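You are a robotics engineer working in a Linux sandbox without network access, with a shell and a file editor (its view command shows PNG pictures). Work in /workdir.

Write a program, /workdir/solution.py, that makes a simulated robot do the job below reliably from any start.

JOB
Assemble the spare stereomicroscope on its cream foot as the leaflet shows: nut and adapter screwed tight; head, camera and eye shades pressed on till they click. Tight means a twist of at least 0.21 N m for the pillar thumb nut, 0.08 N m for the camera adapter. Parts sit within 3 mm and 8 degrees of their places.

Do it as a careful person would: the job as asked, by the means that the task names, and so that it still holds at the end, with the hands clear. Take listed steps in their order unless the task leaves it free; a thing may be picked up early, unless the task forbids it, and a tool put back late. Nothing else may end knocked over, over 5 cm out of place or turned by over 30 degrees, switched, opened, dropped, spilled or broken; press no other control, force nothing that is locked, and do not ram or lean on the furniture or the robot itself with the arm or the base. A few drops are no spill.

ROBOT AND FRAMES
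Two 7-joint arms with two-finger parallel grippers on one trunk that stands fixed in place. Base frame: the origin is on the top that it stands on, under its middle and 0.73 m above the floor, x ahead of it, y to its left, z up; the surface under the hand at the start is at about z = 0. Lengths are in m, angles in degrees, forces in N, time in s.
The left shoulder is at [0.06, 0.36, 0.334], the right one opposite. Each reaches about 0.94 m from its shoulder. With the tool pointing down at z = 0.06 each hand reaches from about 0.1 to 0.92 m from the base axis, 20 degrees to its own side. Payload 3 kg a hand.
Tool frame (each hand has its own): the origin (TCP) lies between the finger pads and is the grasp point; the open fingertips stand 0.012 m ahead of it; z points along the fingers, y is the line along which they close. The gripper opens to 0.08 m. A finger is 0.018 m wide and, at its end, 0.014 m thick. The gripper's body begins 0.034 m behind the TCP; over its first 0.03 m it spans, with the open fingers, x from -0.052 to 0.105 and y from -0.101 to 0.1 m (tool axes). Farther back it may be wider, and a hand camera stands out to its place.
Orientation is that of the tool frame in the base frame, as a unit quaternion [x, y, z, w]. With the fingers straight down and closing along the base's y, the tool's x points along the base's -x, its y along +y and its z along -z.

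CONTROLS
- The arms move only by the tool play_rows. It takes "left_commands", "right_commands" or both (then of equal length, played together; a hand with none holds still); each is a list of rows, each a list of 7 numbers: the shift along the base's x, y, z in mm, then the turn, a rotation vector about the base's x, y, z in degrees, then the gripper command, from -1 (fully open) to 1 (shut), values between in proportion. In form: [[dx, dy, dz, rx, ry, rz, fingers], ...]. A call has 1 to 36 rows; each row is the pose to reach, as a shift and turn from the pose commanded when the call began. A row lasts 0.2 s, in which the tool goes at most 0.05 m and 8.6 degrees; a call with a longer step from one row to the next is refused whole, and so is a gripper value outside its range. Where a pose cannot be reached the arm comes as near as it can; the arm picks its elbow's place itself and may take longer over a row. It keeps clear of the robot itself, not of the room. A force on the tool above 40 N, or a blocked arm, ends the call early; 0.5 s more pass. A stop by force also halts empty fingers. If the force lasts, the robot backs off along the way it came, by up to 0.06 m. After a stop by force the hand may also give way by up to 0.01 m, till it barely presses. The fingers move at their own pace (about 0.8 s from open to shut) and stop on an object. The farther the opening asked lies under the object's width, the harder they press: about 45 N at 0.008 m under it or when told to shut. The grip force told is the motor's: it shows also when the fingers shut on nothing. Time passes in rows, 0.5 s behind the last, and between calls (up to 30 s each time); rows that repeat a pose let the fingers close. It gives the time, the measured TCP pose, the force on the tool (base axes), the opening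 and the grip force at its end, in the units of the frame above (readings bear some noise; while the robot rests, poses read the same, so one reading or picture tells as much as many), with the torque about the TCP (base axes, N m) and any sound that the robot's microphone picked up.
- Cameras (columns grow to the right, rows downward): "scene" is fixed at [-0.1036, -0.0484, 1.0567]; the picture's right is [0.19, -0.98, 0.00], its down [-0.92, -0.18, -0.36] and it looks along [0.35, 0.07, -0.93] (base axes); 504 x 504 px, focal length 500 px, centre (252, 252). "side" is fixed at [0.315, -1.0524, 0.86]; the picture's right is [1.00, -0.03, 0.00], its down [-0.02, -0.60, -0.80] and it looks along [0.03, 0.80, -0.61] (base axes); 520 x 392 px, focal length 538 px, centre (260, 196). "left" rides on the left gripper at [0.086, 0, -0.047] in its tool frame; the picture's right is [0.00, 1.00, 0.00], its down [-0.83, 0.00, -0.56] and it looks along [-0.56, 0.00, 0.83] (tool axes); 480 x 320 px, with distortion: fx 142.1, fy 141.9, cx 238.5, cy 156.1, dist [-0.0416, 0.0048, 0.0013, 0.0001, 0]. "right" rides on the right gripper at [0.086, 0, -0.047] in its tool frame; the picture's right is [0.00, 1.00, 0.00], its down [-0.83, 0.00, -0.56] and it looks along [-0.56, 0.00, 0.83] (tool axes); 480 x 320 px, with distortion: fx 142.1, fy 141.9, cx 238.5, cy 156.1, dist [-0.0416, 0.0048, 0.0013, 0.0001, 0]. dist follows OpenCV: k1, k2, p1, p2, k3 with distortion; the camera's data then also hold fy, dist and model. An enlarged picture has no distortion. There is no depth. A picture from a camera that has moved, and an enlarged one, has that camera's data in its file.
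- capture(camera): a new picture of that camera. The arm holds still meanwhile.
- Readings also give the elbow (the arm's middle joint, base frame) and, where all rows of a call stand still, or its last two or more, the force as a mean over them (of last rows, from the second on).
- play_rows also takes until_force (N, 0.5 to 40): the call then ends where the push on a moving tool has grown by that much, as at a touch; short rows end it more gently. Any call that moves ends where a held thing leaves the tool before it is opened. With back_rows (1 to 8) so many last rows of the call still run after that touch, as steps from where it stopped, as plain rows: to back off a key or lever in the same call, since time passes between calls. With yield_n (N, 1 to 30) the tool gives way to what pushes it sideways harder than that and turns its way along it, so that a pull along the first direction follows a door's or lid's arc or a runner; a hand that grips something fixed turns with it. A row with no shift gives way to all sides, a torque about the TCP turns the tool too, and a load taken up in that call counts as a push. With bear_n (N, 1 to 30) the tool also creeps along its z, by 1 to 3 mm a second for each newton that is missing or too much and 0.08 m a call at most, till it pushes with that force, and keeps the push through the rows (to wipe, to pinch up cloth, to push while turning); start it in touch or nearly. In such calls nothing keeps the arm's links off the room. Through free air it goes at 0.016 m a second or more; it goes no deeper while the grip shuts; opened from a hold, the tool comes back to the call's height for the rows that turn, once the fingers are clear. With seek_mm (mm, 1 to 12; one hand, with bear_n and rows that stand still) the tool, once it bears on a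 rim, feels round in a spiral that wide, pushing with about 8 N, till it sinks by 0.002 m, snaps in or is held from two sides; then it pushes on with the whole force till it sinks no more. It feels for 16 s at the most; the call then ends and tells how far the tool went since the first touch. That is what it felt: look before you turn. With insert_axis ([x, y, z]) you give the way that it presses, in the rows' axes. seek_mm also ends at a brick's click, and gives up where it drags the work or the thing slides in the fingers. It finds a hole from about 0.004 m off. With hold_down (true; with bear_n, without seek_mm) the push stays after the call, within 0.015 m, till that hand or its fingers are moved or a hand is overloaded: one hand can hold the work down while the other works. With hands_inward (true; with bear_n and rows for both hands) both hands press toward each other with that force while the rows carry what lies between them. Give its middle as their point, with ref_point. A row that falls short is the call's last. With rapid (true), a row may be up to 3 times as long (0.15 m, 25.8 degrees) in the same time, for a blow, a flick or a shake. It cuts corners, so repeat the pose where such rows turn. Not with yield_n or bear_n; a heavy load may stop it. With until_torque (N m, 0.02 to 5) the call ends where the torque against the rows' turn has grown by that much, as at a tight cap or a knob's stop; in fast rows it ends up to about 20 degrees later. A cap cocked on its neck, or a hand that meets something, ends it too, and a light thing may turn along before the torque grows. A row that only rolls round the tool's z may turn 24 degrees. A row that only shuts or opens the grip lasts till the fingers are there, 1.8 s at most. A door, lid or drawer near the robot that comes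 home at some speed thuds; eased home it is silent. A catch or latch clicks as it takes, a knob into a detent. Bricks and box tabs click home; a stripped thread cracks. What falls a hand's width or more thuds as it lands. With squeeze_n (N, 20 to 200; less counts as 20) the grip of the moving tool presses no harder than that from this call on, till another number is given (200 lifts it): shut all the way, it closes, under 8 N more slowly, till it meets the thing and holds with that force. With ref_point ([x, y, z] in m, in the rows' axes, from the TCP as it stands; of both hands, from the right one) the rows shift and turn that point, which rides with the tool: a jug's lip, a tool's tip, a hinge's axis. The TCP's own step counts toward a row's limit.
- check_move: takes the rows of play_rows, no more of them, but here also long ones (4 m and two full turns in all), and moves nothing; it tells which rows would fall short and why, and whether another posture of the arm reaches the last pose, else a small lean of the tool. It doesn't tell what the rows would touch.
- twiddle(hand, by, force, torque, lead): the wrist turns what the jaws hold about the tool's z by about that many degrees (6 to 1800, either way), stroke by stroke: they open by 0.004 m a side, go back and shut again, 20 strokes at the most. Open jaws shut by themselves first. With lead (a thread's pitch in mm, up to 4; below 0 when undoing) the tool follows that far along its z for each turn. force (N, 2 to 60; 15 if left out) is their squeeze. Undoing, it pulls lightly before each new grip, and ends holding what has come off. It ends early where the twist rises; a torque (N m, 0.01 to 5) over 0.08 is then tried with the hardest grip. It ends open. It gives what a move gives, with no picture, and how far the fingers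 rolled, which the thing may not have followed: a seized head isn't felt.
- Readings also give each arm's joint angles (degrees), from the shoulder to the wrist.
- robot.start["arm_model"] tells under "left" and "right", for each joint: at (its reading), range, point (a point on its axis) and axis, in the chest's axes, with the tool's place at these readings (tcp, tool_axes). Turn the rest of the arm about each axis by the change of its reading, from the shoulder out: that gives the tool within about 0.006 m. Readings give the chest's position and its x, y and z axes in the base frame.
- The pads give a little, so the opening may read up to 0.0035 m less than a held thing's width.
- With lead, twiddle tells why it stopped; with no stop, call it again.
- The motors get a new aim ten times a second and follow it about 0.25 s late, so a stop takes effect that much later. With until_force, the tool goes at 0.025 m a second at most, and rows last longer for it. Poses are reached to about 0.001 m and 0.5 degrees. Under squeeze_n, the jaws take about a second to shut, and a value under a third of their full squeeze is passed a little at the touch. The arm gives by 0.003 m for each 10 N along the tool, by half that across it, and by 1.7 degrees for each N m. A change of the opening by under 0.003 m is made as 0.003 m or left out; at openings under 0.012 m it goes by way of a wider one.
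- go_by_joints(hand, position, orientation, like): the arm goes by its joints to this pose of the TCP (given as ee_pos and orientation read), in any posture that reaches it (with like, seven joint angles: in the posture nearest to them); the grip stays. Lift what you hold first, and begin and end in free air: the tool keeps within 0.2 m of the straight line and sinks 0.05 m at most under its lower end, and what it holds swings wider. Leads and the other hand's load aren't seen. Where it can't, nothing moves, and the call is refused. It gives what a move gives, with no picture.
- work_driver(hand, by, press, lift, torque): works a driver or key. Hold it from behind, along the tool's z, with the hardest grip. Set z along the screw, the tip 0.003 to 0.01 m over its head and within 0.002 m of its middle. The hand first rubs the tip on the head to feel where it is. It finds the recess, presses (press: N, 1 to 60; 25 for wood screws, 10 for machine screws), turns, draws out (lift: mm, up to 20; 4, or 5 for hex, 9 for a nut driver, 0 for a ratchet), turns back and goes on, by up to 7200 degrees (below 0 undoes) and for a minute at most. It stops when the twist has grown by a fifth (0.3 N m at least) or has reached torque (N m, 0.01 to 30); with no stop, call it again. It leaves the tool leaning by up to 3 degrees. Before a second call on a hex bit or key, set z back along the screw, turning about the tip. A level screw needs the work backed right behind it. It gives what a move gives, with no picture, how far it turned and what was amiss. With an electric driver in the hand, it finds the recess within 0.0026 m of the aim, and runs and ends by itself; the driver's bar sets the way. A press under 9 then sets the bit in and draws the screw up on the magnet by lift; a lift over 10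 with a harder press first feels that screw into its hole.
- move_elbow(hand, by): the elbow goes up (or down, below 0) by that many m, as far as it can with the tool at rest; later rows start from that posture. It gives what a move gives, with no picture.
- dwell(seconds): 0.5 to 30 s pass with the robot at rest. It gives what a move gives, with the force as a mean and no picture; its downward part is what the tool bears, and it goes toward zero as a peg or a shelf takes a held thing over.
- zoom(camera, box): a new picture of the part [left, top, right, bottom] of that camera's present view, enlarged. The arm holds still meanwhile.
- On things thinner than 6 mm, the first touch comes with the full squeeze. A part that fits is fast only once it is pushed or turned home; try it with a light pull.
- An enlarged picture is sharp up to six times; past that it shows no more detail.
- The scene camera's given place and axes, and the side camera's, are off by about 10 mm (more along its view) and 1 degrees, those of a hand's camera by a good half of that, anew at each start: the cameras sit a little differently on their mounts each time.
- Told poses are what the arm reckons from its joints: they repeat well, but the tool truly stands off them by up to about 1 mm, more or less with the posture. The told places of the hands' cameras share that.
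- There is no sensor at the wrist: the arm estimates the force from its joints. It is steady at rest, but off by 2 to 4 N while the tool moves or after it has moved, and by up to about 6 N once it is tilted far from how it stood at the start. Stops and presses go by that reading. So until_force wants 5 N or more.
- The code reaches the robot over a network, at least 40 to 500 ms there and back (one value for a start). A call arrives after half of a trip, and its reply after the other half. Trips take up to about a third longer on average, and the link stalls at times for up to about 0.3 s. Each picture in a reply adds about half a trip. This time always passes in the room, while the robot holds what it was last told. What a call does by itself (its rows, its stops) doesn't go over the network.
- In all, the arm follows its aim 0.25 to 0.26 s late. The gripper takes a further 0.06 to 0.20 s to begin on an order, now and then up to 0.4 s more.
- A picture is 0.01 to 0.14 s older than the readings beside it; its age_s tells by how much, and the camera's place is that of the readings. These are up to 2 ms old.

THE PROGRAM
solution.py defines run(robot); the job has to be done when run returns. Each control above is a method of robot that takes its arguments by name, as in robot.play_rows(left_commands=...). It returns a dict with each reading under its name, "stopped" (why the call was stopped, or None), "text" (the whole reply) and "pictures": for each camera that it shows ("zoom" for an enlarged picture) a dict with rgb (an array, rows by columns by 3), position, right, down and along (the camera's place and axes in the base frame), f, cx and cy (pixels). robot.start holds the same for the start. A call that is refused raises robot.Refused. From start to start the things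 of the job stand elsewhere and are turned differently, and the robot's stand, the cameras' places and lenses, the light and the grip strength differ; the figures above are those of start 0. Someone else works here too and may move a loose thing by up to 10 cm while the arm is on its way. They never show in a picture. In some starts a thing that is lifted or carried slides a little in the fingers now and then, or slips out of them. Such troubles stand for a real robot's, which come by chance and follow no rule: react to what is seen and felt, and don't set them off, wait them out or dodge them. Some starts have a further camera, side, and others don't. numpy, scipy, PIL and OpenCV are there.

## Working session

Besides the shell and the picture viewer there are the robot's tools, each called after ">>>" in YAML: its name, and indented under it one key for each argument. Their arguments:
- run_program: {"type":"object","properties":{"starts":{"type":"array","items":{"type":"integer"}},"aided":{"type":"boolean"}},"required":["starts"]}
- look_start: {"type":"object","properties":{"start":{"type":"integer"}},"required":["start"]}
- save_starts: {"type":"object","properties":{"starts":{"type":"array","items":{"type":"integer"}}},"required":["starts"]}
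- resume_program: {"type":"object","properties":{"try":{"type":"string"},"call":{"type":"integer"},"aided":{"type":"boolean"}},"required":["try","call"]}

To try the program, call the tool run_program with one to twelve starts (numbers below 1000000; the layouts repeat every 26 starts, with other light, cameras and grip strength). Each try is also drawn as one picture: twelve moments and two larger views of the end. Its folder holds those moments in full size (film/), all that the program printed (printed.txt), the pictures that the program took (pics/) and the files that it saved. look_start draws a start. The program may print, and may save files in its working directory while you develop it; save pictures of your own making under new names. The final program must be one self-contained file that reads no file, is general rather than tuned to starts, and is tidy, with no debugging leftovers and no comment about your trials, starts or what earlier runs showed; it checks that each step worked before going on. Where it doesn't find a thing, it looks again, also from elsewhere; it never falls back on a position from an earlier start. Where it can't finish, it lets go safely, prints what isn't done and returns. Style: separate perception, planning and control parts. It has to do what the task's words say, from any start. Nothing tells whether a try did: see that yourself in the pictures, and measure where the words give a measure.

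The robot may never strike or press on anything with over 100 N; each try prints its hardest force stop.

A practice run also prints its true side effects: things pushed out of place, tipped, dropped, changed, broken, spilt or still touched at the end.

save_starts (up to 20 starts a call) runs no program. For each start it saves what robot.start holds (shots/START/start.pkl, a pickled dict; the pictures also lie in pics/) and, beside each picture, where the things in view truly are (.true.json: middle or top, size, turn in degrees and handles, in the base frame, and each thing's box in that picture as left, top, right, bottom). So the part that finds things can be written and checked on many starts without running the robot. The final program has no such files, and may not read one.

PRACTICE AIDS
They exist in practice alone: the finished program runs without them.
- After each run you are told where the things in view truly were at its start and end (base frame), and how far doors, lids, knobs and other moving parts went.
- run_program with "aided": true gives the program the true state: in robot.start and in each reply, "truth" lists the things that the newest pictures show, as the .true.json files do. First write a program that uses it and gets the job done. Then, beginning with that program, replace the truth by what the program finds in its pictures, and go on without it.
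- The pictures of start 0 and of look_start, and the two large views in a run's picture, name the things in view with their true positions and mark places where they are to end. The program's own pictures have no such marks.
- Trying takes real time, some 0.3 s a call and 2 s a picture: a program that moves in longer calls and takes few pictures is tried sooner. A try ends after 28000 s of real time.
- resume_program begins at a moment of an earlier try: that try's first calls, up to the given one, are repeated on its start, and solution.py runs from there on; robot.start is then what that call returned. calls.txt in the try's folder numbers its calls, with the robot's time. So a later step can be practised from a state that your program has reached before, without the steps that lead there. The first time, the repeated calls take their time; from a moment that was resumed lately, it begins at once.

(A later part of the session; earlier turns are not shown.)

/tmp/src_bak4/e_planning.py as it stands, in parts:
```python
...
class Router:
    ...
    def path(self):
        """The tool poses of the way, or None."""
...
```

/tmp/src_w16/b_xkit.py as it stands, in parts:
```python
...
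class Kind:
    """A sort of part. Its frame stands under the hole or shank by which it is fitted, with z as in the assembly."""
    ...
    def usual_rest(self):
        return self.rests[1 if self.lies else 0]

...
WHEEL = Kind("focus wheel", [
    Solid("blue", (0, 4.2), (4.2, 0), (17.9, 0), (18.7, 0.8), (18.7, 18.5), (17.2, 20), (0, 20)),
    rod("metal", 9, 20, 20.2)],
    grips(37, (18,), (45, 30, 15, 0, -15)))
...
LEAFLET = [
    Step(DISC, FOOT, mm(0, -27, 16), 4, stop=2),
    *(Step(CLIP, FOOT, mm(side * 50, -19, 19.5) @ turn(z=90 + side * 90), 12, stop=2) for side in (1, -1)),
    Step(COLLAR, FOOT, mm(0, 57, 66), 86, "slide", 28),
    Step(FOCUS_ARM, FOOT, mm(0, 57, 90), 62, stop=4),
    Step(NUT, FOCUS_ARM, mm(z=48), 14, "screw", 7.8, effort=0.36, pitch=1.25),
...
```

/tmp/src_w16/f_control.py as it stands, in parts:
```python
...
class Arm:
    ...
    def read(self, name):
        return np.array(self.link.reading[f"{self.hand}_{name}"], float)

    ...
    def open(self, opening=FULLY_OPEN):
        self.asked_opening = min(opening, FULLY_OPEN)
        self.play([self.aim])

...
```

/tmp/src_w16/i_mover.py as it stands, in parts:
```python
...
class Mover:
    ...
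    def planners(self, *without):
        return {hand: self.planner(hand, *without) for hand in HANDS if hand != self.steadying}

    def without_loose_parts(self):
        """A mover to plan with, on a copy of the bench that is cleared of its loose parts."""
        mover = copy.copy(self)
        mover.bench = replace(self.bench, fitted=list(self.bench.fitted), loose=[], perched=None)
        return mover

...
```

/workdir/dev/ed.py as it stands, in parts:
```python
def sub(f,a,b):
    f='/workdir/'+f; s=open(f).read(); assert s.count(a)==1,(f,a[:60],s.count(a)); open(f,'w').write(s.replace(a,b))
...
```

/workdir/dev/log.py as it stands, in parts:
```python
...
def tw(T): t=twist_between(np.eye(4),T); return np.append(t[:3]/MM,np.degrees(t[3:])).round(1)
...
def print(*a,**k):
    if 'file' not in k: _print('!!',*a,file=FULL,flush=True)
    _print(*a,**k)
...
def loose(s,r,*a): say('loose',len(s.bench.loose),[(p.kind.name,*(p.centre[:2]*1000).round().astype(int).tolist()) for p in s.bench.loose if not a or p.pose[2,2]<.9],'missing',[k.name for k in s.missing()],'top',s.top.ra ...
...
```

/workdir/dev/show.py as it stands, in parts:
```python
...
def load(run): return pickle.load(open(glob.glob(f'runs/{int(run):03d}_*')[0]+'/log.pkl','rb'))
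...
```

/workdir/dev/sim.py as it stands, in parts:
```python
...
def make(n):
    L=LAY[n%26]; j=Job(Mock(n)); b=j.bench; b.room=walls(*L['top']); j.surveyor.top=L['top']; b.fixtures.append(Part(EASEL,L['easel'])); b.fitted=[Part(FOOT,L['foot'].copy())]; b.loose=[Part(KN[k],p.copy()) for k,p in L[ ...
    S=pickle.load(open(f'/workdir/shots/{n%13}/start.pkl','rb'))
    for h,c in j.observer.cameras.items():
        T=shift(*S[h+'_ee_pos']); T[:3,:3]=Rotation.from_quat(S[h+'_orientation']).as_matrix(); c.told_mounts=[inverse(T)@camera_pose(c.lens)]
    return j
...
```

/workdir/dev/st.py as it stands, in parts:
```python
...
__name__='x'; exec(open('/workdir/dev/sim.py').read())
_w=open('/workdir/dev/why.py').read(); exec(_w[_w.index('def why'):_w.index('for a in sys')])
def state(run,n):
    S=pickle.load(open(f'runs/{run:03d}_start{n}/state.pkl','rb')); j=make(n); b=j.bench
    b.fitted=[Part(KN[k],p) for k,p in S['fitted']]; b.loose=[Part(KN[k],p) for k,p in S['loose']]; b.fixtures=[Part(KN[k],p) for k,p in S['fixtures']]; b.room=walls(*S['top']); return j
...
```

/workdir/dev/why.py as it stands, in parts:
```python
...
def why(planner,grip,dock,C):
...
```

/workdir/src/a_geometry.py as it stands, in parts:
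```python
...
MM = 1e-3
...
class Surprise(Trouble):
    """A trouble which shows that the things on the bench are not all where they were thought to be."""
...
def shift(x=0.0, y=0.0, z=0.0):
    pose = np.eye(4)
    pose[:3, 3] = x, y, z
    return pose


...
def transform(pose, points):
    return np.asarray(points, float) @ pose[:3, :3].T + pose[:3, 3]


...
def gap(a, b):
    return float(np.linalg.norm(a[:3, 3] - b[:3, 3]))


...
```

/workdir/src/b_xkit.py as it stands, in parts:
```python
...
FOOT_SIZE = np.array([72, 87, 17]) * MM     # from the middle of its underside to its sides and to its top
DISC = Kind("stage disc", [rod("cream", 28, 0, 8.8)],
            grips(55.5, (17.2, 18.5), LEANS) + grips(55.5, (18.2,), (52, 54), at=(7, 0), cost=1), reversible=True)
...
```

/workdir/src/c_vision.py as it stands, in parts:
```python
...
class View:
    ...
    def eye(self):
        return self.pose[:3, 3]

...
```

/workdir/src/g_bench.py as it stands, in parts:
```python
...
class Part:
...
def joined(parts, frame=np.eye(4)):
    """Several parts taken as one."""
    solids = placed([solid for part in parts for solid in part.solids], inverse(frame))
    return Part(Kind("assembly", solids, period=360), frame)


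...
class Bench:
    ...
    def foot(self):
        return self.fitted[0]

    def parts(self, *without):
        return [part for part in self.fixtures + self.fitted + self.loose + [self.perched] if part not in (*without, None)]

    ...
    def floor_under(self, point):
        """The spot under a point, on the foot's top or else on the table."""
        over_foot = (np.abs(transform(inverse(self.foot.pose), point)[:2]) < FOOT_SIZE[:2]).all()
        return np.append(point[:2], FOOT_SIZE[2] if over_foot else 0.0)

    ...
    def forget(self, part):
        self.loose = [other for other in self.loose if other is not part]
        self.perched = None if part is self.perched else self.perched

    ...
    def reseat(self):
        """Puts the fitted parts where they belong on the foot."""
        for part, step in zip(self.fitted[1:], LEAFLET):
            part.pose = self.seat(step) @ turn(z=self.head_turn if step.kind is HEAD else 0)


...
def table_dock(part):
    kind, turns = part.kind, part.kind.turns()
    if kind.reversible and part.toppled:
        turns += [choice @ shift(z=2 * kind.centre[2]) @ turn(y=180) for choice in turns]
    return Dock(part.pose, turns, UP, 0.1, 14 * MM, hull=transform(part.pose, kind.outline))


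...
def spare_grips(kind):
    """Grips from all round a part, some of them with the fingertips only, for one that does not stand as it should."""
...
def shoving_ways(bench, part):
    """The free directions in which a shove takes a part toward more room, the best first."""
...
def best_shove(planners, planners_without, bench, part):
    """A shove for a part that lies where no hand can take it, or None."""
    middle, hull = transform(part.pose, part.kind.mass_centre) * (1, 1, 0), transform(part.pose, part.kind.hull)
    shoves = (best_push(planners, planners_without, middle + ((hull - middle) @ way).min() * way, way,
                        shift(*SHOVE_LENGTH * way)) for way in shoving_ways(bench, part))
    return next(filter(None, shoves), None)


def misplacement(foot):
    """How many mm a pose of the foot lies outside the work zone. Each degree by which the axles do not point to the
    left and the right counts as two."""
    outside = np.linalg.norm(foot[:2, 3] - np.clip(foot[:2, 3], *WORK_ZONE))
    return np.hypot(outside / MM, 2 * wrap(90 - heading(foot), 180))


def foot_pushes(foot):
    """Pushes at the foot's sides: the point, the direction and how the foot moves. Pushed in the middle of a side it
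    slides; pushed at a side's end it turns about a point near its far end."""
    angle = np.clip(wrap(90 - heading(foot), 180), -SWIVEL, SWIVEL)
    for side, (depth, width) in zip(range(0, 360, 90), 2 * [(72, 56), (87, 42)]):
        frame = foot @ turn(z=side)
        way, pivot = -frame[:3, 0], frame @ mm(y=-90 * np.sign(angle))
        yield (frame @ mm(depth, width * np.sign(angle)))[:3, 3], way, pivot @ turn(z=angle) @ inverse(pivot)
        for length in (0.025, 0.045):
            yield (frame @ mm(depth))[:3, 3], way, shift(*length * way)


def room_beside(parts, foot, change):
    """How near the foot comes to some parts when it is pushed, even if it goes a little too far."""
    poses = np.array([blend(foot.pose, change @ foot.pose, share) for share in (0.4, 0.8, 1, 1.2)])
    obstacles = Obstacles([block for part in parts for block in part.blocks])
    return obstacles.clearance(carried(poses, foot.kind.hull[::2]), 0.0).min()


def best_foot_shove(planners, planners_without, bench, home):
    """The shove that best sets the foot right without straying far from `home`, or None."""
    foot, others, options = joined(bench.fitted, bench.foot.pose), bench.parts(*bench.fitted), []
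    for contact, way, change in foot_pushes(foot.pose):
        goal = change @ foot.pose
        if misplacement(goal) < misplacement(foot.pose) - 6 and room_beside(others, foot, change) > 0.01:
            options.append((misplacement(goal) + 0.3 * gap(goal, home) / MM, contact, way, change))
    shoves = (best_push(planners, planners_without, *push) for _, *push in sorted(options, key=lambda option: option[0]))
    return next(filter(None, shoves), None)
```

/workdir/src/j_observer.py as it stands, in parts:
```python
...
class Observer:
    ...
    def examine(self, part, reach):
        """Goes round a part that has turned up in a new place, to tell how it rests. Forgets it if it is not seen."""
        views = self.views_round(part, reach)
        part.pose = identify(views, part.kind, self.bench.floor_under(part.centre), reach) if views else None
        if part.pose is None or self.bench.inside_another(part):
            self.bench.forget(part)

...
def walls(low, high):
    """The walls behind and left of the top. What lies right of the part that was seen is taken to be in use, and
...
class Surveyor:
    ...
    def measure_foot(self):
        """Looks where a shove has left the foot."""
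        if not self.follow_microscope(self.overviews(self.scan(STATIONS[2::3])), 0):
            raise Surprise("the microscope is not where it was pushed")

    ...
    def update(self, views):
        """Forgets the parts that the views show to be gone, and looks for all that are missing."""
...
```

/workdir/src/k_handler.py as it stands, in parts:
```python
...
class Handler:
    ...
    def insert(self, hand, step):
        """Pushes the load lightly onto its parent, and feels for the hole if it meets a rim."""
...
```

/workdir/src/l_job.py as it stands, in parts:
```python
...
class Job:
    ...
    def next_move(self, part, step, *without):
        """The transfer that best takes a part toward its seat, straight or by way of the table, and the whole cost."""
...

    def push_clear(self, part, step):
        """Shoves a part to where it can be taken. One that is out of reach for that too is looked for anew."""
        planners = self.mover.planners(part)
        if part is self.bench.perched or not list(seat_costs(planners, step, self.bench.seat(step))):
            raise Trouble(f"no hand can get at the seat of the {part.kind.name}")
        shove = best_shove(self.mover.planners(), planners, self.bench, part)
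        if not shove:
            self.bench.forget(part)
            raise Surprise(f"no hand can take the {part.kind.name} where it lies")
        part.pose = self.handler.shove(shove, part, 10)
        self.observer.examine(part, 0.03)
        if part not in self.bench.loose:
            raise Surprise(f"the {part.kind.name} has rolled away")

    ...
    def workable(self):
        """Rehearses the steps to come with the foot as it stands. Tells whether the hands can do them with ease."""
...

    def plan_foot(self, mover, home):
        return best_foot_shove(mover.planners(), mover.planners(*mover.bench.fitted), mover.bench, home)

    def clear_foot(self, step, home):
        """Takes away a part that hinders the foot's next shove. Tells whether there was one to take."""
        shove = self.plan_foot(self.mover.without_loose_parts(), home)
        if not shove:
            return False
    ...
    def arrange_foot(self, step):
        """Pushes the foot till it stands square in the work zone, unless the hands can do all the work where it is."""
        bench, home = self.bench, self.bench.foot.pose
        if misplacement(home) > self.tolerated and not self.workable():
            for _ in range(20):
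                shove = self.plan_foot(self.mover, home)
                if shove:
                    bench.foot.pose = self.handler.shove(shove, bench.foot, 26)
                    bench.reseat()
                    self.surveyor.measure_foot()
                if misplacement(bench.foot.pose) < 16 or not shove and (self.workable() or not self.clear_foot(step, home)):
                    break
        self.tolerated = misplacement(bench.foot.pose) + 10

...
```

```bash
cd /workdir && export OMP_NUM_THREADS=1 OPENBLAS_NUM_THREADS=1 && python3 - <<'EOF'
import pickle
L=pickle.load(open('dev/layouts.pkl','rb')); print(L.keys())
import numpy as np
for k in L: print(k, L[k]['easel'][:2,3].round(3), np.degrees(np.arctan2(L[k]['easel'][1,0],L[k]['easel'][0,0])).round(1), L[k]['foot'][:2,3].round(3))
EOF
cat dev/mkres.py; cat dev/res.py; cat dev/log.py
```

```text
dict_keys([0, 1, 2, 3, 4, 5, 6, 7, 8, 9, 10, 11, 12, 14, 20])
0 [0.515 0.062] -4.7 [0.37  0.078]
1 [ 0.512 -0.007] -6.6 [ 0.378 -0.018]
2 [0.508 0.164] 1.2 [0.373 0.145]
3 [0.504 0.017] 0.3 [0.338 0.072]
4 [ 0.512 -0.143] 3.6 [ 0.27  -0.023]
5 [ 0.517 -0.073] -1.9 [0.339 0.04 ]
6 [0.515 0.035] -4.1 [0.343 0.056]
7 [0.514 0.143] -5.3 [0.383 0.157]
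8 [ 0.509 -0.019] 0.3 [0.361 0.01 ]
9 [ 0.5   -0.092] 2.6 [ 0.375 -0.086]
10 [ 0.52  -0.105] 5.3 [ 0.295 -0.072]
11 [ 0.495 -0.04 ] 1.0 [ 0.327 -0.06 ]
12 [0.519 0.24 ] 4.3 [0.373 0.128]
14 [0.472 0.257] -1.1 [0.317 0.204]
20 [0.484 0.221] -0.3 [0.334 0.202]
import pickle,glob
def mk(run,start,step,**kw):
    d=f'/workdir/runs/{run:03d}_start{start}'; S=pickle.load(open(d+'/state.pkl','rb')); L=pickle.load(open(d+'/log.pkl','rb'))
    if kw.get('loose')=='end': kw['loose']=S['loose']
    pickle.dump(dict(start=pickle.load(open(f'/workdir/shots/{start}/start.pkl','rb')),state=S,wood=L[-1]['wood'],step=step,**kw),open('/workdir/dev/res.pkl','wb'))

# development only: goes on from a moment of an earlier try
RES=pickle.load(open('/workdir/dev/res.pkl','rb'))
_jinit=Job.__init__
def jinit(s,robot):
    now=robot.start
    class R:
        start=RES['start']
        def __getattr__(r,k): return getattr(robot,k)
    _jinit(s,R()); s.mover.link.reading=now
    for a in s.mover.arms.values(): a.aim=a.pose
Job.__init__=jinit
def prepare(s):
    KN={k.name:k for k in list(globals().values()) if isinstance(k,Kind)}; S=RES['state']; b=s.bench; n=RES['step']
    s.surveyor.top=S['top']; b.room=walls(*S['top']); P=lambda L:[Part(KN[k],p) for k,p in L]
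    b.fixtures=P(S['fixtures']); b.fitted=P(S['fitted'])[:n+1]; b.loose=P(RES.get('loose',[]))
    if 'foot' in RES: x,y,a=RES['foot']; b.foot.pose=mm(x,y)@turn(z=a)
    b.reseat(); s.tolerated=1e9
    for h,c in s.observer.cameras.items(): c.correction=S['cor'][h]; c.wood=RES['wood']
    exec(RES.get('first',''),dict(globals(),s=s))
Job.prepare=prepare
_do=Job.do
Job.do=lambda s,step: RES['step']<=LEAFLET.index(step)<RES.get('end',99) and _do(s,step)
if 'end' in RES: Job.centre_head=lambda s:None


# ---- development logging ----
import pickle,time,sys,traceback
np.set_printoptions(suppress=True,linewidth=220,precision=2)
def tw(T): t=twist_between(np.eye(4),T); return np.append(t[:3]/MM,np.degrees(t[3:])).round(1)
LOG=[]; NC=[0]; FULL=open('detail.txt','w'); SHEETS=[]; JOB=[None]
def say(*a): print(*a,file=FULL,flush=True)
_print=print
def print(*a,**k):
    if 'file' not in k: _print('!!',*a,file=FULL,flush=True)
    _print(*a,**k)
_vi=View.__init__
def _init(s,picture,pose,cover=(),wood=None):
    _vi(s,picture,pose,cover,wood); s.id=len(LOG)
    LOG.append(dict(tag=f'{len(LOG)}',jpg=cv2.imencode('.png',picture['rgb'])[1],f=s.focal,cx=s.centre[0],cy=s.centre[1],pose=pose,items={},wood=wood,known=picture.get('known'),call=NC[0],fits=[]))
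View.__init__=_init
_rel=relocate
def relocate(views,part,doubt,frame=None,reach=0.0,swings=(0,),axes=((1,0,0),(0,1,0))):
    f=_rel(views,part,doubt,frame,reach,swings,axes); who=sys._getframe(1).f_code.co_name
    if who=='<genexpr>': who='find_load'
    if who not in('sharpen','identify','judged','<listcomp>','fit') and (who!='confirms' or f.support<.3):
        fr=shift(*part.centre) if frame is None else frame
        say(f'    v{views[-1].id}',who,part.kind.name,tw(inverse(fr)@f.pose@inverse(part.pose)@fr),round(f.support,2),'col %.2f'%views[-1].colour_match(part) if who=='bears_out' else '')
        e=LOG[views[-1].id]; e['fits'].append((who,part.kind.name,part.pose.copy(),f.pose.copy(),f.support,frame))
        if part.kind.name!='assembly': e['items'][part.kind.name]=f.pose
    return f
_call=Link.call
def call(s,name,**kw):
    NC[0]+=1
    try: r=_call(s,name,**kw)
    except Trouble as t: say('      #',NC[0],t); raise
    TRUTH[0]=(lambda t: t.get('things') if isinstance(t,dict) else t)(r.get('truth')) or TRUTH[0]
    std=('stops so far','head pan, tilt','arm_model','stopped','text','t','pictures','truth','halt')
    ex={k:v for k,v in r.items() if k not in std and not any(k.endswith(e) for e in('ee_pos','orientation','wrist_force','wrist_torque','width','gripper_force','joint angles','elbow','chest position','chest axes',"tool's z of",'of its own','mean force','pressing with')) and not k.startswith('stopped in')}
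    st=r.get('stopped') or ''
    if 'changed by as much' in st: st=''
    if ex or st: say('      #',NC[0],name,st[:160],ex)
    return r
Link.call=call
def wrap_method(cls,name,before=None,after=None):
    orig=getattr(cls,name)
    def f(s,*a,**k):
        if before: before(s,*a,**k)
        r=orig(s,*a,**k)
        if after: after(s,r,*a,**k)
        return r
    setattr(cls,name,f)
CUR=[None]
def where(arm):
    j=JOB[0]; load=j.mover.loads[arm.hand]
    if load and CUR[0] and j.mover.exits[arm.hand] is not None: return tw(inverse(j.bench.seat(CUR[0])@load.place.turn)@arm.pose@load.in_tool)
    return ''
wrap_method(Arm,'feel',after=lambda s,r,pose,force,*a: say('    feel',NC[0],force,'HALT' if r['halt'] else 'free',where(s) if len(where(s)) else tw(inverse(pose)@s.pose),s.force))
wrap_method(Arm,'seek',after=lambda s,r,*a: say('    seek',NC[0],where(s),s.force))
wrap_method(Arm,'twiddle',before=lambda s,*a: TW.append((s.aim,s.link.reading['t'])),after=lambda s,r,*a: say('    stroke',tw(inverse(TW[-1][0])@s.pose),round(s.opening*1000,1),s.posture.round(),round(s.link.reading['t']-TW[-1][1]))); TW=[]
wrap_method(Arm,'close',after=lambda s,r: say('    closed',NC[0],round(s.opening*1000,1),s.read('gripper_force')))
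def start_step(s,step):
    CUR[0]=step; say('== step',LEAFLET.index(step),step.kind.name,'call',NC[0],'t',s.mover.link.reading['t'],'foot',tw(s.bench.foot.pose)[[0,1,5]],'head',round(s.bench.head_turn,1))
wrap_method(Job,'do',before=start_step)
wrap_method(Handler,'pick',before=lambda s,T,part,step: say('  pick',T.hand,(part.centre*1000).round(),'up %.2f'%part.pose[2,2],'grip',tw(T.grip.tool@FINGERS_DOWN),'cost %.1f %.1f %.1f'%(T.cost,T.pick.cost,T.place.cost),T.pick.posture.round(),T.place.posture.round()))
wrap_method(Handler,'steady_head',before=lambda s,h,g,a,o: say('  steady',h,tw(g.tool@FINGERS_DOWN),round(a.cost,1),a.posture.round()))
wrap_method(Handler,'screw',before=lambda s,h,a,*r: say('  screw',h,round(a.cost,1),a.posture.round()))
wrap_method(Handler,'set_down',before=lambda s,h: say('  set down',h,tw(s.mover.loads[h].place.dock.pose)))
wrap_method(Observer,'find_on_seat',after=lambda s,r,view,step: say('  ON SEAT',step.kind.name,tw(inverse(s.bench.seat(step))@s.bench.perched.pose)))
wrap_method(HandCamera,'calibrate',after=lambda s,r,S,foot: len(S)>4 and say('  miss',len(S),round(r*1000,1)))
wrap_method(Surveyor,'follow_microscope',after=lambda s,r,*a: say('follow',r,tw(s.bench.foot.pose)))
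wrap_method(Observer,'head_offset',after=lambda s,r: say('HEAD OFFSET',tw(r)))
wrap_method(Surveyor,'calibrate',after=lambda s,r,h: say('cal',h,r,tw(s.cameras[h].correction),tw(s.bench.foot.pose)))
def loose(s,r,*a): say('loose',len(s.bench.loose),[(p.kind.name,*(p.centre[:2]*1000).round().astype(int).tolist()) for p in s.bench.loose if not a or p.pose[2,2]<.9],'missing',[k.name for k in s.missing()],'top',s.top.ravel(),'easel',[tw(p.pose)[[0,1,5]] for p in s.bench.fixtures[1:]])
wrap_method(Surveyor,'explore',after=loose); wrap_method(Surveyor,'update',after=loose)
wrap_method(HandCamera,'zoom',before=lambda s,b: np.linalg.norm(s.arm.force)>9 and say('  FORCE',s.arm.hand,s.arm.force,s.arm.posture.round()))
wrap_method(Mover,'route',after=lambda s,r,h,q: (not r or np.abs(s.arms[h].posture-q).max()>6) and say('  ROUTE',h,r,s.arms[h].posture.round(),q.round()))
wrap_method(Handler,'shove',before=lambda s,v,p,f: say('  SHOVE',p.kind.name,v.hand,round(v.approach.cost,1),tw(v.path[0]@FINGERS_DOWN),(v.path[-1][:3,3]*1000).round(),v.approach.posture.round()))
def loadlog(s,r,h):
    load=s.mover.loads[h]; arm=s.mover.arms[h]; k=load.part.kind; c=transform(arm.pose@load.in_tool,k.centre); LOG[-1]['items'][k.name]=s.cameras[h].tool_in(type('V',(),dict(pose=LOG[-1]['pose'])))@load.in_tool
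    T=[t for t in (TRUTH[0] or []) if k.name in t.get('name','')]; err=''
    if T: err=min(((np.array(t['centre'])-c)@arm.pose[:3,:3]*1000 for t in T),key=np.linalg.norm).round(1)
    say('  LOAD',len(LOG)-1,k.name,tw(load.in_tool@inverse(load.as_gripped)),'truth-est',err)
wrap_method(Observer,'find_load',after=loadlog); TRUTH=[None]
_id=identify; EXAMS=[]
def identify(views,kind,spot,reach):
    p=_id(views,kind,spot,reach); say('  EXAM',kind.name,[v.id for v in views],*(['NONE',spot] if p is None else ['up',p[2,:3].round(2),(transform(p,kind.centre)*1000).round()]))
    for v in views if p is not None else (): LOG[v.id]['items'][kind.name]=p
    EXAMS.append(dict(kind=kind.name,ids=[v.id for v in views],covers=[[(s.paint,s.profile/MM,s.core/MM,s.at) for s in v.cover] for v in views],spot=spot[:2],pose=p)); pickle.dump(EXAMS,open('exams.pkl','wb'))
    return p
def run(robot):
    j=JOB[0]=Job(robot); t=time.process_time()
    try: j.run()
    except Exception: print(traceback.format_exc()[-1500:])
    finally:
        pickle.dump(LOG,open('log.pkl','wb')); b=j.bench
        pickle.dump(dict(fitted=[(p.kind.name,p.pose) for p in b.fitted],loose=[(p.kind.name,p.pose) for p in b.loose],fixtures=[(p.kind.name,p.pose) for p in b.fixtures],top=j.surveyor.top,cor={h:c.correction for h,c in j.observer.cameras.items()}),open('state.pkl','wb'))
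        print('calls',NC[0],'t',j.mover.link.reading['t'],'cpu',round(time.process_time()-t))
```

```bash
cd /workdir && export OMP_NUM_THREADS=1 OPENBLAS_NUM_THREADS=1 && cat > dev/t_g.py <<'EOF'
import sys; A=sys.argv[1:]; sys.argv=sys.argv[:1]
exec(open('/workdir/dev/why.py').read())
def from_state(d,n=0):
    j=make(n); b=j.bench; S=pickle.load(open(d+'/state.pkl','rb')); P=lambda L:[Part(KN[k],p) for k,p in L]
    KN.update({k.name:k for k in list(globals().values()) if isinstance(k,Kind)})
    j.surveyor.top=S['top']; b.room=walls(*S['top']); b.fixtures=P(S['fixtures']); b.fitted=P(S['fitted']); b.loose=P(S['loose']); return j
def put(j,kind,at,rest):
    c=transform(rest,kind.centre); p=Part(kind,shift(at[0]-c[0],at[1]-c[1])@rest); j.bench.loose.append(p); return p
if not A:
    j=from_state('runs/082_start43'); b=j.bench; step=LEAFLET[7]
    print([(p.kind.name,(p.centre*1000).round()) for p in b.loose])
    print([ (r[2,2].round(2)) for r in WHEEL.rests], WHEEL.usual_rest[2,2], tw(b.fixtures[1].pose), tw(b.foot.pose))
    part=put(j,WHEEL,(.466,-.059),[r for r in WHEEL.rests if r[2,2]<-.9][0])
    print('ways',[w.round(2) for w in shoving_ways(b,part)])
    for h,pl in j.mover.planners(part).items():
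        C=Counter()
        for g in WHEEL.grips+spare_grips(WHEEL): why(pl,g,table_dock(part),C)
        print(h,dict(C))
    t=time.time(); print(j.next_move(part,step)[0], best_shove(j.mover.planners(),j.mover.planners(part),b,part), time.time()-t)
EOF
python3 dev/t_g.py
```

```text
[('zoom ring', array([ 221., -353.,   10.])), ('binocular head', array([ 297., -246.,   35.])), ('camera', array([ 114., -215.,   17.])), ('zoom objective', array([ 254., -472.,   43.])), ('camera adapter', array([ 411., -169.,   14.])), ('eye shade', array([ 417., -513.,    9.])), ('eyepiece', array([ 395., -280.,   25.])), ('eye shade', array([ 563., -364.,    9.])), ('light ring', array([ 193., -118.,   17.])), ('eyepiece', array([122., -88.,  25.]))]
[np.float64(1.0), np.float64(0.0), np.float64(-1.0)] 1.0 [490.3 -64.4  -0.    0.   -0.    1.8] [341.8 -48.4   0.    0.    0.  -89.1]
ways [array([-0.17,  0.98,  0.  ])]
left {'finger': 11682, 'body': 1260}
right {'finger': 11682, 'body': 1260}
inf None 11.522504091262817
```

```bash
cd /workdir && grep -n "SHOVE\|force on\|40 N\|follow\|== step [0-3] " runs/082_start48/detail.txt | cut -c1-190 | head -50; sed -n 1,133p src/f_control.py
```

```text
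1:follow True [274.  -59.9   0.    0.   -0.  -89.5]
12:== step 0 stage disc call 174 t 183.6 foot [276.2 -58.9 -88.4] head 0.0
13:  SHOVE microscope foot right 0.2 [168.8 -60.   18.6  -5.2  19.5  29.7] [228. -58.  19.] [ 61.  -4.   5. 159.  18.  43.  21.]
17:      # 180 play_rows stopped in row 4 (right hand): the force on the tool passed its limit at 40 N (the readings are from after the stop); the commanded pose is now the measured one {}
19:      # 181 play_rows stopped in row 4 (right hand): the force on the tool passed its limit at 40 N (the readings are from after the stop); the commanded pose is now the measured one {}
21:      # 182 play_rows stopped in row 3 (right hand): the force on the tool passed its limit at 40 N (the readings are from after the stop); the commanded pose is now the measured one {}
23:follow True [286.  -59.6   0.    0.   -0.  -87.3]
24:  SHOVE microscope foot right 0.2 [178.6 -62.7  18.6  -5.2  19.5  29.7] [238. -60.  19.] [ 71.  -4.  -7. 159.  16.  43.  21.]
32:follow True [306.1 -60.4   0.    0.   -0.  -86. ]
33:  SHOVE microscope foot left 0.2 [199.5 -68.2  18.6   0.   20.    0. ] [238. -65.  19.] [ 72.  10.  -4. 140.  30.  41.  43.]
38:      # 265 play_rows stopped in row 4 (left hand): the force on the tool passed its limit at 40 N (the readings are from after the stop); the commanded pose is now the measured one {}
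40:      # 266 play_rows stopped in row 3 (left hand): the force on the tool passed its limit at 40 N (the readings are from after the stop); the commanded pose is now the measured one {}
42:follow True [323.5 -59.1  -0.    0.   -0.  -87.1]
73:== step 1 stage clip call 322 t 404.0 foot [323.2 -59.6 -87. ] head 0.0
104:== step 2 stage clip call 354 t 462.3 foot [323.5 -59.3 -87. ] head 0.0
134:== step 3 stop collar call 378 t 498.0 foot [323.5 -59.8 -87.1] head 0.0
# ======================================================================================
# Control: one arm with its gripper
# ======================================================================================

FULLY_OPEN = 0.08


class Link:
    """Passes calls to the robot, keeps its newest readings and counts the clicks that it hears."""

    def __init__(self, robot):
        self.robot, self.reading, self.clicks = robot, robot.start, 0

    def call(self, name, **arguments):
        try:
            reply = getattr(self.robot, name)(**arguments)
        except self.robot.Refused as refusal:
            raise Trouble(f"{name} was refused: {refusal}") from refusal
        if "left_ee_pos" in reply:
            self.reading = reply
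        self.clicks += any(sound in str(reply.get("heard")) for sound in ("snap", "click"))
        return reply


class Arm:
    """Moves one arm by rows and keeps track of the pose that it was last told."""

    def __init__(self, link, hand):
        self.link, self.hand = link, hand
        self.kinematics = Kinematics(hand, link.robot.start)
        self.aim = self.pose
        self.asked_opening = FULLY_OPEN

    def read(self, name):
        return np.array(self.link.reading[f"{self.hand}_{name}"], float)

    @property
    def pose(self):
        pose = shift(*self.read("ee_pos"))
        pose[:3, :3] = Rotation.from_quat(self.read("orientation")).as_matrix()
        return pose

    @property
    def posture(self):
        return self.read("joint angles")

    @property
    def opening(self):
        return float(self.read("width"))

    @property
    def force(self):
        return self.read("wrist_force")

    def play(self, path, **options):
        """Plays up to 36 poses as rows. Returns the reply, with "halt": why it ended early, or None."""
        fingers = 1 - 2 * self.asked_opening / FULLY_OPEN
        rows = [[*(pose - self.aim)[:3, 3] / MM, *rotation_between(self.aim, pose), fingers] for pose in path]
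        reply = self.link.call("play_rows", **{f"{self.hand}_commands": np.round(rows, 4).tolist()}, **options)
        reply["halt"] = reply["stopped"] or next((key for key in reply if "out of reach" in key), None)
        if "bear_n" in options or "yield_n" in options or (reply["halt"] and "until_force" not in options):
            self.aim = self.pose
        elif reply["halt"]:
            self.aim = min(fine_path([self.aim, *path], 0.2 * MM), key=lambda pose: gap(pose, self.pose))
        else:
            self.aim = path[-1]
        return reply

    def follow(self, path, **options):
        """Goes along a path of any length; raises Trouble if it is held up."""
        path = fine_path([self.aim, *path], 0.048, 8.4)[1:]
        for chunk in np.array_split(np.array(path), (len(path) + 35) // 36):
            halt = self.play(list(chunk), **options)["halt"]
            if halt:
                raise Surprise(f"the {self.hand} arm was held up: {halt}")

    def move(self, pose, step=0.03, **options):
        self.follow(fine_path([self.aim, pose], step, 7.0)[1:], **options)

    def steered(self, pose):
        """The aim that takes the tool to a pose if it goes on lagging behind its aim as it does now."""
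        aim = turn(*rotation_between(self.pose, self.aim)) @ pose
        aim[:3, 3] = pose[:3, 3] + (self.aim - self.pose)[:3, 3]
        return aim

    def take_posture(self, posture):
        """Swings the elbow round to a posture that holds the tool where it is."""
        if np.abs(posture - self.posture).max() > 4:
            reply = self.link.call("go_by_joints", hand=self.hand, position=self.aim[:3, 3].tolist(), like=posture.tolist(),
                                   orientation=Rotation.from_matrix(self.aim[:3, :3]).as_quat().tolist())
            if reply["stopped"]:
                self.aim = self.pose
                raise Surprise(f"the {self.hand} arm was held up: {reply['stopped']}")

    def feel(self, pose, force, step=0.003):
        """Goes slowly toward a pose till the push has grown by `force`. Returns the reply."""
        aim = self.steered(pose)
        return self.play(fine_path([self.aim, aim], max(step, gap(self.aim, aim) / 35))[1:], until_force=force)

    def touch(self, pose, force, step=0.003):
        """Feels toward a pose till it is reached or a second stop at the same place shows something in the way."""
        for attempt in range(5):
            before = self.pose
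            if not self.feel(pose, force, step)["halt"] or (attempt and gap(before, self.pose) < 1.5 * MM):
                return

    def seek(self, way, force=8):
        """Bears along a direction and feels round for the hole."""
        self.play([self.aim] * 2, bear_n=force, seek_mm=3, insert_axis=way.tolist())

    def unwind(self, pose, back):
        """Goes to the place and the axis of a pose, and rolls the last joint to so many degrees short of its middle."""
        roll, now = -back - self.kinematics.roll(self.posture), heading(inverse(pose) @ self.aim)
        self.follow([pose @ turn(z=now + share * roll) for share in (0, 0.5, 1)])

    def twiddle(self, degrees, torque, pitch):
        """Screws down what lies between the jaws, by so many degrees at most. Tells whether the torque was reached."""
        reply = self.link.call("twiddle", hand=self.hand, by=degrees, force=25, torque=torque, lead=pitch)
        self.aim, self.asked_opening = self.pose, self.opening
        return "torque asked for" in (reply["stopped"] or "")

    def open(self, opening=FULLY_OPEN):
        self.asked_opening = min(opening, FULLY_OPEN)
        self.play([self.aim])

    def close(self):
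        self.asked_opening = 0.0
        self.play([self.aim] * 3, squeeze_n=60)

    def grasps(self, width):
        return -4.5 * MM < self.opening - width < 2 * MM
```

```bash
cd /workdir && sed -n 12,45p runs/082_start48/detail.txt | cut -c1-170; for r in 080_start46 080_start38 082_start51; do echo $r; grep -B4 -A3 "passed its limit" runs/$r/detail.txt | cut -c1-170; done; for r in runs/07[0-9]_* runs/08*; do [ -f $r/detail.txt ] && echo -n "$(basename $r):$(grep -c 'SHOVE micro' $r/detail.txt)/$(grep -c 'passed its limit' $r/detail.txt) "; done
```

```text
== step 0 stage disc call 174 t 183.6 foot [276.2 -58.9 -88.4] head 0.0
  SHOVE microscope foot right 0.2 [168.8 -60.   18.6  -5.2  19.5  29.7] [228. -58.  19.] [ 61.  -4.   5. 159.  18.  43.  21.]
    feel 177 10 free [-0.3  0.  -0.  -0.1 -0.1  0.1] [ 2.8 -2.2 -0.4]
    feel 178 26 HALT [42.4 24.6 15.8  0.1  0.3 -0.4] [ 0.6 -2.4  0.7]
    feel 179 26 HALT [40.8 24.2 14.4  0.2  0.3 -0.2] [ 0.9 -1.8  0.9]
      # 180 play_rows stopped in row 4 (right hand): the force on the tool passed its limit at 40 N (the readings are from after the stop); the commanded pose is now the 
    feel 180 26 HALT [37.7 21.1 12.7 -0.1  0.4  0.1] [-2.8  0.   2.1]
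      # 181 play_rows stopped in row 4 (right hand): the force on the tool passed its limit at 40 N (the readings are from after the stop); the commanded pose is now the 
    feel 181 26 HALT [37.  19.6 12.4  0.2  0.8 -0. ] [-0.3 -0.2  1.3]
      # 182 play_rows stopped in row 3 (right hand): the force on the tool passed its limit at 40 N (the readings are from after the stop); the commanded pose is now the 
    feel 182 26 HALT [36.5 18.  12.   0.2  1.2 -0. ] [-0.9 -0.9  0.6]
follow True [286.  -59.6   0.    0.   -0.  -87.3]
  SHOVE microscope foot right 0.2 [178.6 -62.7  18.6  -5.2  19.5  29.7] [238. -60.  19.] [ 71.  -4.  -7. 159.  16.  43.  21.]
  ROUTE right True [ 65.  -4.  -1. 159.  16.  43.  20.] [ 71.  -4.  -7. 159.  16.  43.  21.]
    feel 216 10 free [ 0.3  0.   0.6 -0.1 -0.1 -0.5] [ 2.7 -2.2  0.9]
    feel 217 26 HALT [42.7 24.1 15.1  0.  -0.2  0.1] [ 0.5 -2.2  1.5]
    feel 218 26 HALT [38.9 20.3 14.2  0.2  0.3 -0.1] [ 1.6 -1.6 -0.2]
    feel 219 26 HALT [36.7 19.8 12.9 -0.  -0.1 -0.3] [ 0.7 -0.7 -0.2]
    feel 220 26 HALT [32.  16.4 12.   0.4  0.4  0.3] [-1.3 -1.5  0.4]
    feel 221 26 HALT [29.6 14.8 11.5  0.3  0.3  0.1] [ 1.6 -1.7 -0.3]
follow True [306.1 -60.4   0.    0.   -0.  -86. ]
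  SHOVE microscope foot left 0.2 [199.5 -68.2  18.6   0.   20.    0. ] [238. -65.  19.] [ 72.  10.  -4. 140.  30.  41.  43.]
    feel 261 10 free [-0.2 -0.6 -0.4 -0.2  0.   0.3] [-0.9 -1.   0.6]
    feel 262 26 HALT [24.3 -2.   8.6 -0.3  0.2 -0.1] [-1.7 -1.2  0. ]
    feel 263 26 HALT [19.6 -1.4  6.8  0.3 -0.1  0.2] [-1.   0.7 -0.1]
    feel 264 26 HALT [15.  -0.4  5.2  0.   0.4  0. ] [-1.4  2.3 -2.4]
      # 265 play_rows stopped in row 4 (left hand): the force on the tool passed its limit at 40 N (the readings are from after the stop); the commanded pose is now the m
    feel 265 26 HALT [11.5 -0.2  3.7 -0.1  0.3 -0.1] [ 0.   1.2 -0.7]
      # 266 play_rows stopped in row 3 (left hand): the force on the tool passed its limit at 40 N (the readings are from after the stop); the commanded pose is now the m
    feel 266 26 HALT [10.3 -0.4  3.1 -0.4  0.6 -0.3] [-1.6 -0.4 -0.4]
follow True [323.5 -59.1  -0.    0.   -0.  -87.1]
  pick left [314.  99.   4.] up 1.00 grip [ 0.   0.  17.2  0.  15.   0. ] cost 1.5 0.5 0.3 [ 37.  -3.   9. 162. -40.  22. -67.] [ 66.  16.  -3. 136. -23.  35. -49.]
  ROUTE left True [ 30.  -3.  16. 162. -39.  22. -68.] [ 37.  -3.   9. 162. -40.  22. -67.]
    v31 find_loose stage disc [-0.2  0.1 -0.   0.   0.  -0. ] 0.89 
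080_start46
  SHOVE microscope foot right 0.7 [215.3  99.7  18.6   5.2 -19.5  29.7] [233. 168.  19.] [ 96.  12. -26. 146. -44.  11.  83.]
    feel 183 10 free [ 0.5 -0.1  0.5 -0.2 -0.2 -0.2] [-0.5 -0.2  1.3]
    feel 184 26 HALT [ 20.2 -44.4  -6.8  -4.1  -0.2 -11.9] [-0.5 -1.1  0. ]
    feel 185 26 HALT [ 12.3 -27.7  -4.3  -2.1   0.3  -6. ] [-2.3  1.3  1.3]
      # 186 play_rows stopped in row 3 (right hand): the force on the tool passed its limit at 40 N (the readings are from after the stop); the commanded pose is now the 
    feel 186 26 HALT [ 11.1 -24.2  -4.2  -1.6  -0.1  -4. ] [-2.8 -0.6  2.9]
    feel 187 26 HALT [  7.8 -14.3  -1.5  -0.5   0.2  -2. ] [-2.9  0.   0.8]
    feel 188 26 free [ 2.5 -2.5 -1.6  0.3  0.4  0.5] [-9.5 -8.9  1.4]
080_start38
    v28 find_load stage disc [ 0.9  0.3  0.6 -0.  -0.8 -0. ] 0.71 
    v28 find_load stage disc [ 0.9  0.3  0.6 -0.  -0.8 -0. ] 0.71 
  LOAD 28 stage disc [ 0.9  0.3  0.6 -0.1 -0.8 -0. ] truth-est 
    v29 find_fitted microscope foot [ 0.1  0.  -0.   0.  -0.   0. ] 0.65 
      # 130 play_rows stopped in row 6 (left hand): the force on the tool passed its limit at 40 N (the readings are from after the stop); the commanded pose is now the m
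    feel 130 7 HALT [ 0.3  0.6  1.3  0.  -0.   0.1] [-0.3 -0.1  1.2]
    feel 131 7 HALT [ 0.4  0.7  1.3  0.  -0.   0.1] [-0.5 -0.7  1.5]
    v30 find_assembly assembly [-0.1 -0.2  0.1  0.   0.  -0.1] 0.63 
082_start51
    v95 find_loose focus wheel [-0.3  0.3 -0.2  0.  -0.   0. ] 0.68 
    v95 bears_out focus wheel [-0.1 -0.2 -0.9  0.1 -0.1 -0. ] 0.82 col 0.85
    v96 find_loose focus wheel [-0.2  0.2 -0.9  0.  -0.1 -0. ] 0.69 
    v96 bears_out focus wheel [-0.1 -0.  -0.3  0.  -0.  -0. ] 0.91 col 0.91
      # 459 play_rows stopped in row 6 (left hand): the force on the tool passed its limit at 40 N (the readings are from after the stop); the commanded pose is now the m
    feel 459 8 HALT [-1.   0.4 -0.5  0.   0.1 -0.1] [0.2 2.5 3.5]
    feel 460 8 free [-0.1  0.4  0.7  0.  -0.  -0. ] [1.  2.3 2.9]
    closed 461 36.0 43.8
074_start10:3/3 074_start4:3/0 075_start108:0/0 075_start111:0/0 075_start114:0/0 075_start117:0/0 075_start118:0/0 075_start119:0/0 075_start124:5/2 075_start125:0/0 077_start119:0/0 078_start130:1/0 078_start131:0/0 079_start143:0/0 079_start144:0/0 079_start145:0/0 079_start146:0/0 079_start147:0/0 079_start148:0/0 079_start149:0/0 079_start150:5/1 079_start151:0/0 079_start152:0/0 079_start153:0/0 079_start154:0/0 080_start37:0/0 080_start38:0/1 080_start39:0/0 080_start40:0/0 080_start41:0/0 080_start42:0/0 080_start46:4/1 080_start47:0/0 082_start43:0/0 082_start44:0/0 082_start45:0/0 082_start48:3/5 082_start49:0/0 082_start50:0/0 082_start51:0/1 082_start52:1/0 
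```

```bash
cd /workdir && export OMP_NUM_THREADS=1 OPENBLAS_NUM_THREADS=1 && cp -r src /tmp/src_w17 && cat dev/ed.py && python3 - <<'EOF'
import sys; sys.path.insert(0,'dev')
from ed import *
sub('src/g_bench.py','''def foot_pushes(foot):''','''def crowding(part, foot):
    """How many mm a pose of the foot leaves the pillar too near to a part for a hand to get at it from all sides."""
    return max(0.2 - np.linalg.norm((transform(foot, PILLAR) - part.centre)[:2]), 0) / MM + misplacement(foot) / 4


def foot_pushes(foot):''')
sub('src/g_bench.py','''def best_foot_shove(planners, planners_without, bench, home):
    """The shove that best sets the foot right without straying far from `home`, or None."""
    foot, others, options = joined(bench.fitted, bench.foot.pose), bench.parts(*bench.fitted), []
    for contact, way, change in foot_pushes(foot.pose):
        goal = change @ foot.pose
        if misplacement(goal) < misplacement(foot.pose) - 6 and room_beside(others, foot, change) > 0.01:
            options.append((misplacement(goal) + 0.3 * gap(goal, home) / MM, contact, way, change))
''','''def best_foot_shove(planners, planners_without, bench, fault, home):
    """The shove that best lessens a fault of the foot's pose without straying far from `home`, or None."""
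    foot, options = joined(bench.fitted, bench.foot.pose), []
    margins = {part: min(room_beside([part], foot, np.eye(4)) - 2 * MM, 0.01) for part in bench.parts(*bench.fitted)}
    for contact, way, change in foot_pushes(foot.pose):
        goal = change @ foot.pose
        if fault(goal) < fault(foot.pose) - 6 and all(room_beside([p], foot, change) > margins[p] for p in margins):
            options.append((fault(goal) + 0.3 * gap(goal, home) / MM, contact, way, change))
''')
sub('src/b_xkit.py','''DISC = Kind("stage disc"''','''PILLAR = np.array([0, 57, 0]) * MM
DISC = Kind("stage disc"''')
sub('src/l_job.py','''    def push_clear(self, part, step):
        """Shoves a part to where it can be taken. One that is out of reach for that too is looked for anew."""
''','''    def push_clear(self, part, step):
        """Shoves a part to where it can be taken, or else the microscope away from it. Failing both, it is looked
        for anew."""
''')
sub('src/l_job.py','''        if not shove:
            self.bench.forget(part)
            raise Surprise(f"no hand can take the {part.kind.name} where it lies")
        part.pose = self.handler.shove(shove, part, 10)
        self.observer.examine(part, 0.03)
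''','''        fault, home = partial(crowding, part), self.bench.foot.pose
        if shove:
            part.pose = self.handler.shove(shove, part, 10)
        elif self.bench.floor_under(part.centre)[2] or not (self.push_foot(fault, home) or self.clear_foot(step, fault, home)):
            self.bench.forget(part)
            raise Surprise(f"no hand can take the {part.kind.name} where it lies")
        self.observer.examine(part, 0.03)
''')
sub('src/l_job.py','''    def plan_foot(self, mover, home):
        return best_foot_shove(mover.planners(), mover.planners(*mover.bench.fitted), mover.bench, home)

    def clear_foot(self, step, home):
        """Takes away a part that hinders the foot's next shove. Tells whether there was one to take."""
        shove = self.plan_foot(self.mover.without_loose_parts(), home)
''','''    def plan_foot(self, mover, fault, home):
        return best_foot_shove(mover.planners(), mover.planners(*mover.bench.fitted), mover.bench, fault, home)

    def push_foot(self, fault, home):
        """Lessens a fault of the foot's pose by one shove. Tells whether there was room for one."""
        shove = self.plan_foot(self.mover, fault, home)
        if shove:
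            self.bench.foot.pose = self.handler.shove(shove, self.bench.foot, 26)
            self.bench.reseat()
            self.surveyor.measure_foot()
        return bool(shove)

    def clear_foot(self, step, fault, home):
        """Takes away a part that hinders the foot's next shove. Tells whether there was one to take."""
        shove = self.plan_foot(self.mover.without_loose_parts(), fault, home)
''')
sub('src/l_job.py','''                shove = self.plan_foot(self.mover, home)
                if shove:
                    bench.foot.pose = self.handler.shove(shove, bench.foot, 26)
                    bench.reseat()
                    self.surveyor.measure_foot()
                if misplacement(bench.foot.pose) < 16 or not shove and (self.workable() or not self.clear_foot(step, home)):
                    break
''','''                going = self.push_foot(misplacement, home) or not self.workable() and self.clear_foot(step, misplacement, home)
                if not going or misplacement(bench.foot.pose) < 16:
                    break
''')
EOF
grep -n "^from functools\|^import\|^from" src/a_geometry.py; awk 'length>124{print FILENAME": "FNR}' src/*.py; grep -n "def measure_foot" -A28 src/j_observer.py; grep -n "def examine" -A32 src/j_observer.py
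```

```text
def sub(f,a,b):
    f='/workdir/'+f; s=open(f).read(); assert s.count(a)==1,(f,a[:60],s.count(a)); open(f,'w').write(s.replace(a,b))
def between(f,a,b,new):
    f='/workdir/'+f; s=open(f).read(); assert s.count(a)==1,(f,a[:60],s.count(a)); i=s.index(a); j=s.index(b,i+len(a)) if b else len(s); open(f,'w').write(s[:i]+new+s[j:])
6:import copy
7:import itertools
8:from collections import Counter
9:from contextlib import suppress
10:from dataclasses import dataclass, field, replace
11:from functools import cache, cached_property, reduce
13:import cv2
14:import numpy as np
15:from scipy.optimize import least_squares
16:from scipy.spatial import ConvexHull
17:from scipy.spatial.transform import Rotation
src/l_job.py: 120
src/l_job.py: 192
228:    def measure_foot(self):
229-        """Looks where a shove has left the foot."""
230-        if not self.follow_microscope(self.overviews(self.scan(STATIONS[2::3])), 0):
231-            raise Surprise("the microscope is not where it was pushed")
232-
233-    def sight_foot(self, hand, bearing, slant, lean, distance, roughly):
234-        """The view and the fit of the foot from one side; None if the hand cannot get there."""
235-        camera, foot = self.cameras[hand], self.bench.foot
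236-        if not self.mover.visit(hand, [camera.aimed(foot.centre - 0.03 * UP, distance + more, bearing + aside, slant, lean)
237-                                       for more in (0, 0.05) for aside in (0, -20, 20)]):
238-            return None
239-        view = camera.look(foot.centre - 0.02 * UP, 0.12)
240-        depths, swings = (range(-18, 19, 9), range(-4, 5, 2)) if roughly else ((-6, 0, 6), (0,))
241-        poses = [along(foot.pose @ turn(z=swing), view.pose[:3, 2], depth * MM) for depth in depths for swing in swings]
242-        fit = refine([view], FOOT.solids, search(view, FOOT.solids, poses, 0.025).pose, (8, 8, 15, 2, 2, 2))
243-        return view, refine([view], FOOT.solids, fit.pose, (8, 8, 15, 2, 2, 2))
244-
245-    def calibrate(self, hand):
246-        """Calibrates a camera on the foot. Tells whether the foot stayed in one place meanwhile."""
247-        camera, sightings = self.cameras[hand], []
248-        middle = [station for station in STATIONS if station[0] == hand][-1]
249-        for side in FOOT_VIEWS:
250-            view, fit = self.sight_foot(hand, *side, not sightings) or (None, None)
251-            if fit and fit.support > 0.3:
252-                sightings.append(camera.sighting(view, fit))
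253-                if camera.calibrate(sightings, self.bench.foot) > 5 * MM:
254-                    camera.calibrate(sightings[-1:], self.bench.foot)
255-                    return False
256-            elif fit and self.follow_microscope(self.overviews(self.scan([middle])), 0.02):
77:    def examine(self, part, reach):
78-        """Goes round a part that has turned up in a new place, to tell how it rests. Forgets it if it is not seen."""
79-        views = self.views_round(part, reach)
80-        part.pose = identify(views, part.kind, self.bench.floor_under(part.centre), reach) if views else None
81-        if part.pose is None or self.bench.inside_another(part):
82-            self.bench.forget(part)
83-
84-    def find_assembly(self, view):
85-        """The foot, with what sits firmly on it, is where it was, unless the view shows better that it was pushed."""
86-        self.bench.reseat()
87-        foot, firm = self.bench.foot, self.bench.fitted[:LEAFLET.index(HEAD_STEP) + 1]
88-        views, whole = self.among_others([view], firm), joined(firm, foot.pose)
89-        steady = relocate(views, whole, (1, 1, 0.3, 0.1, 0.1, 0.2), whole.pose)
90-        if steady.count < 60:
91-            return
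92-        pushed = relocate(views, whole, (3, 3, 0.3, 0.1, 0.1, 2), whole.pose, 0.008, (-3, 0, 3))
93-        fit = pushed if pushed.support > steady.support + 0.08 else steady
94-        if fit.support < 0.2:
95-            raise Surprise("the microscope is not where it was")
96-        foot.pose = levelled(fit.pose)
97-        self.bench.reseat()
98-
99-    def find_fitted(self, views, part, roughly):
100-        """Finds a fitted part within its play, and moves the parts fitted after it along. The head is taken to have
101-        turned far only if the views show that better."""
102-        play = 0.5 + 1.5 * self.bench.level(part.kind)
103-        tilt = 1.0 if part.kind is EYEPIECE else 0.25
104-        doubt = (min(play, 2), min(play, 2), 0.5, tilt, tilt, 2 if part.kind.period else 0.01)
105-        views, reach = self.among_others(views, [part]), play * MM if roughly and play > 2 else 0
106-        fit = relocate(views, part, doubt, part.pose, reach)
107-        if part.kind is HEAD and roughly:
108-            turned = relocate(views, part, doubt, part.pose, reach, range(-24, 25, 4))
109-            fit = turned if turned.evidence > fit.evidence + 5 else fit
```

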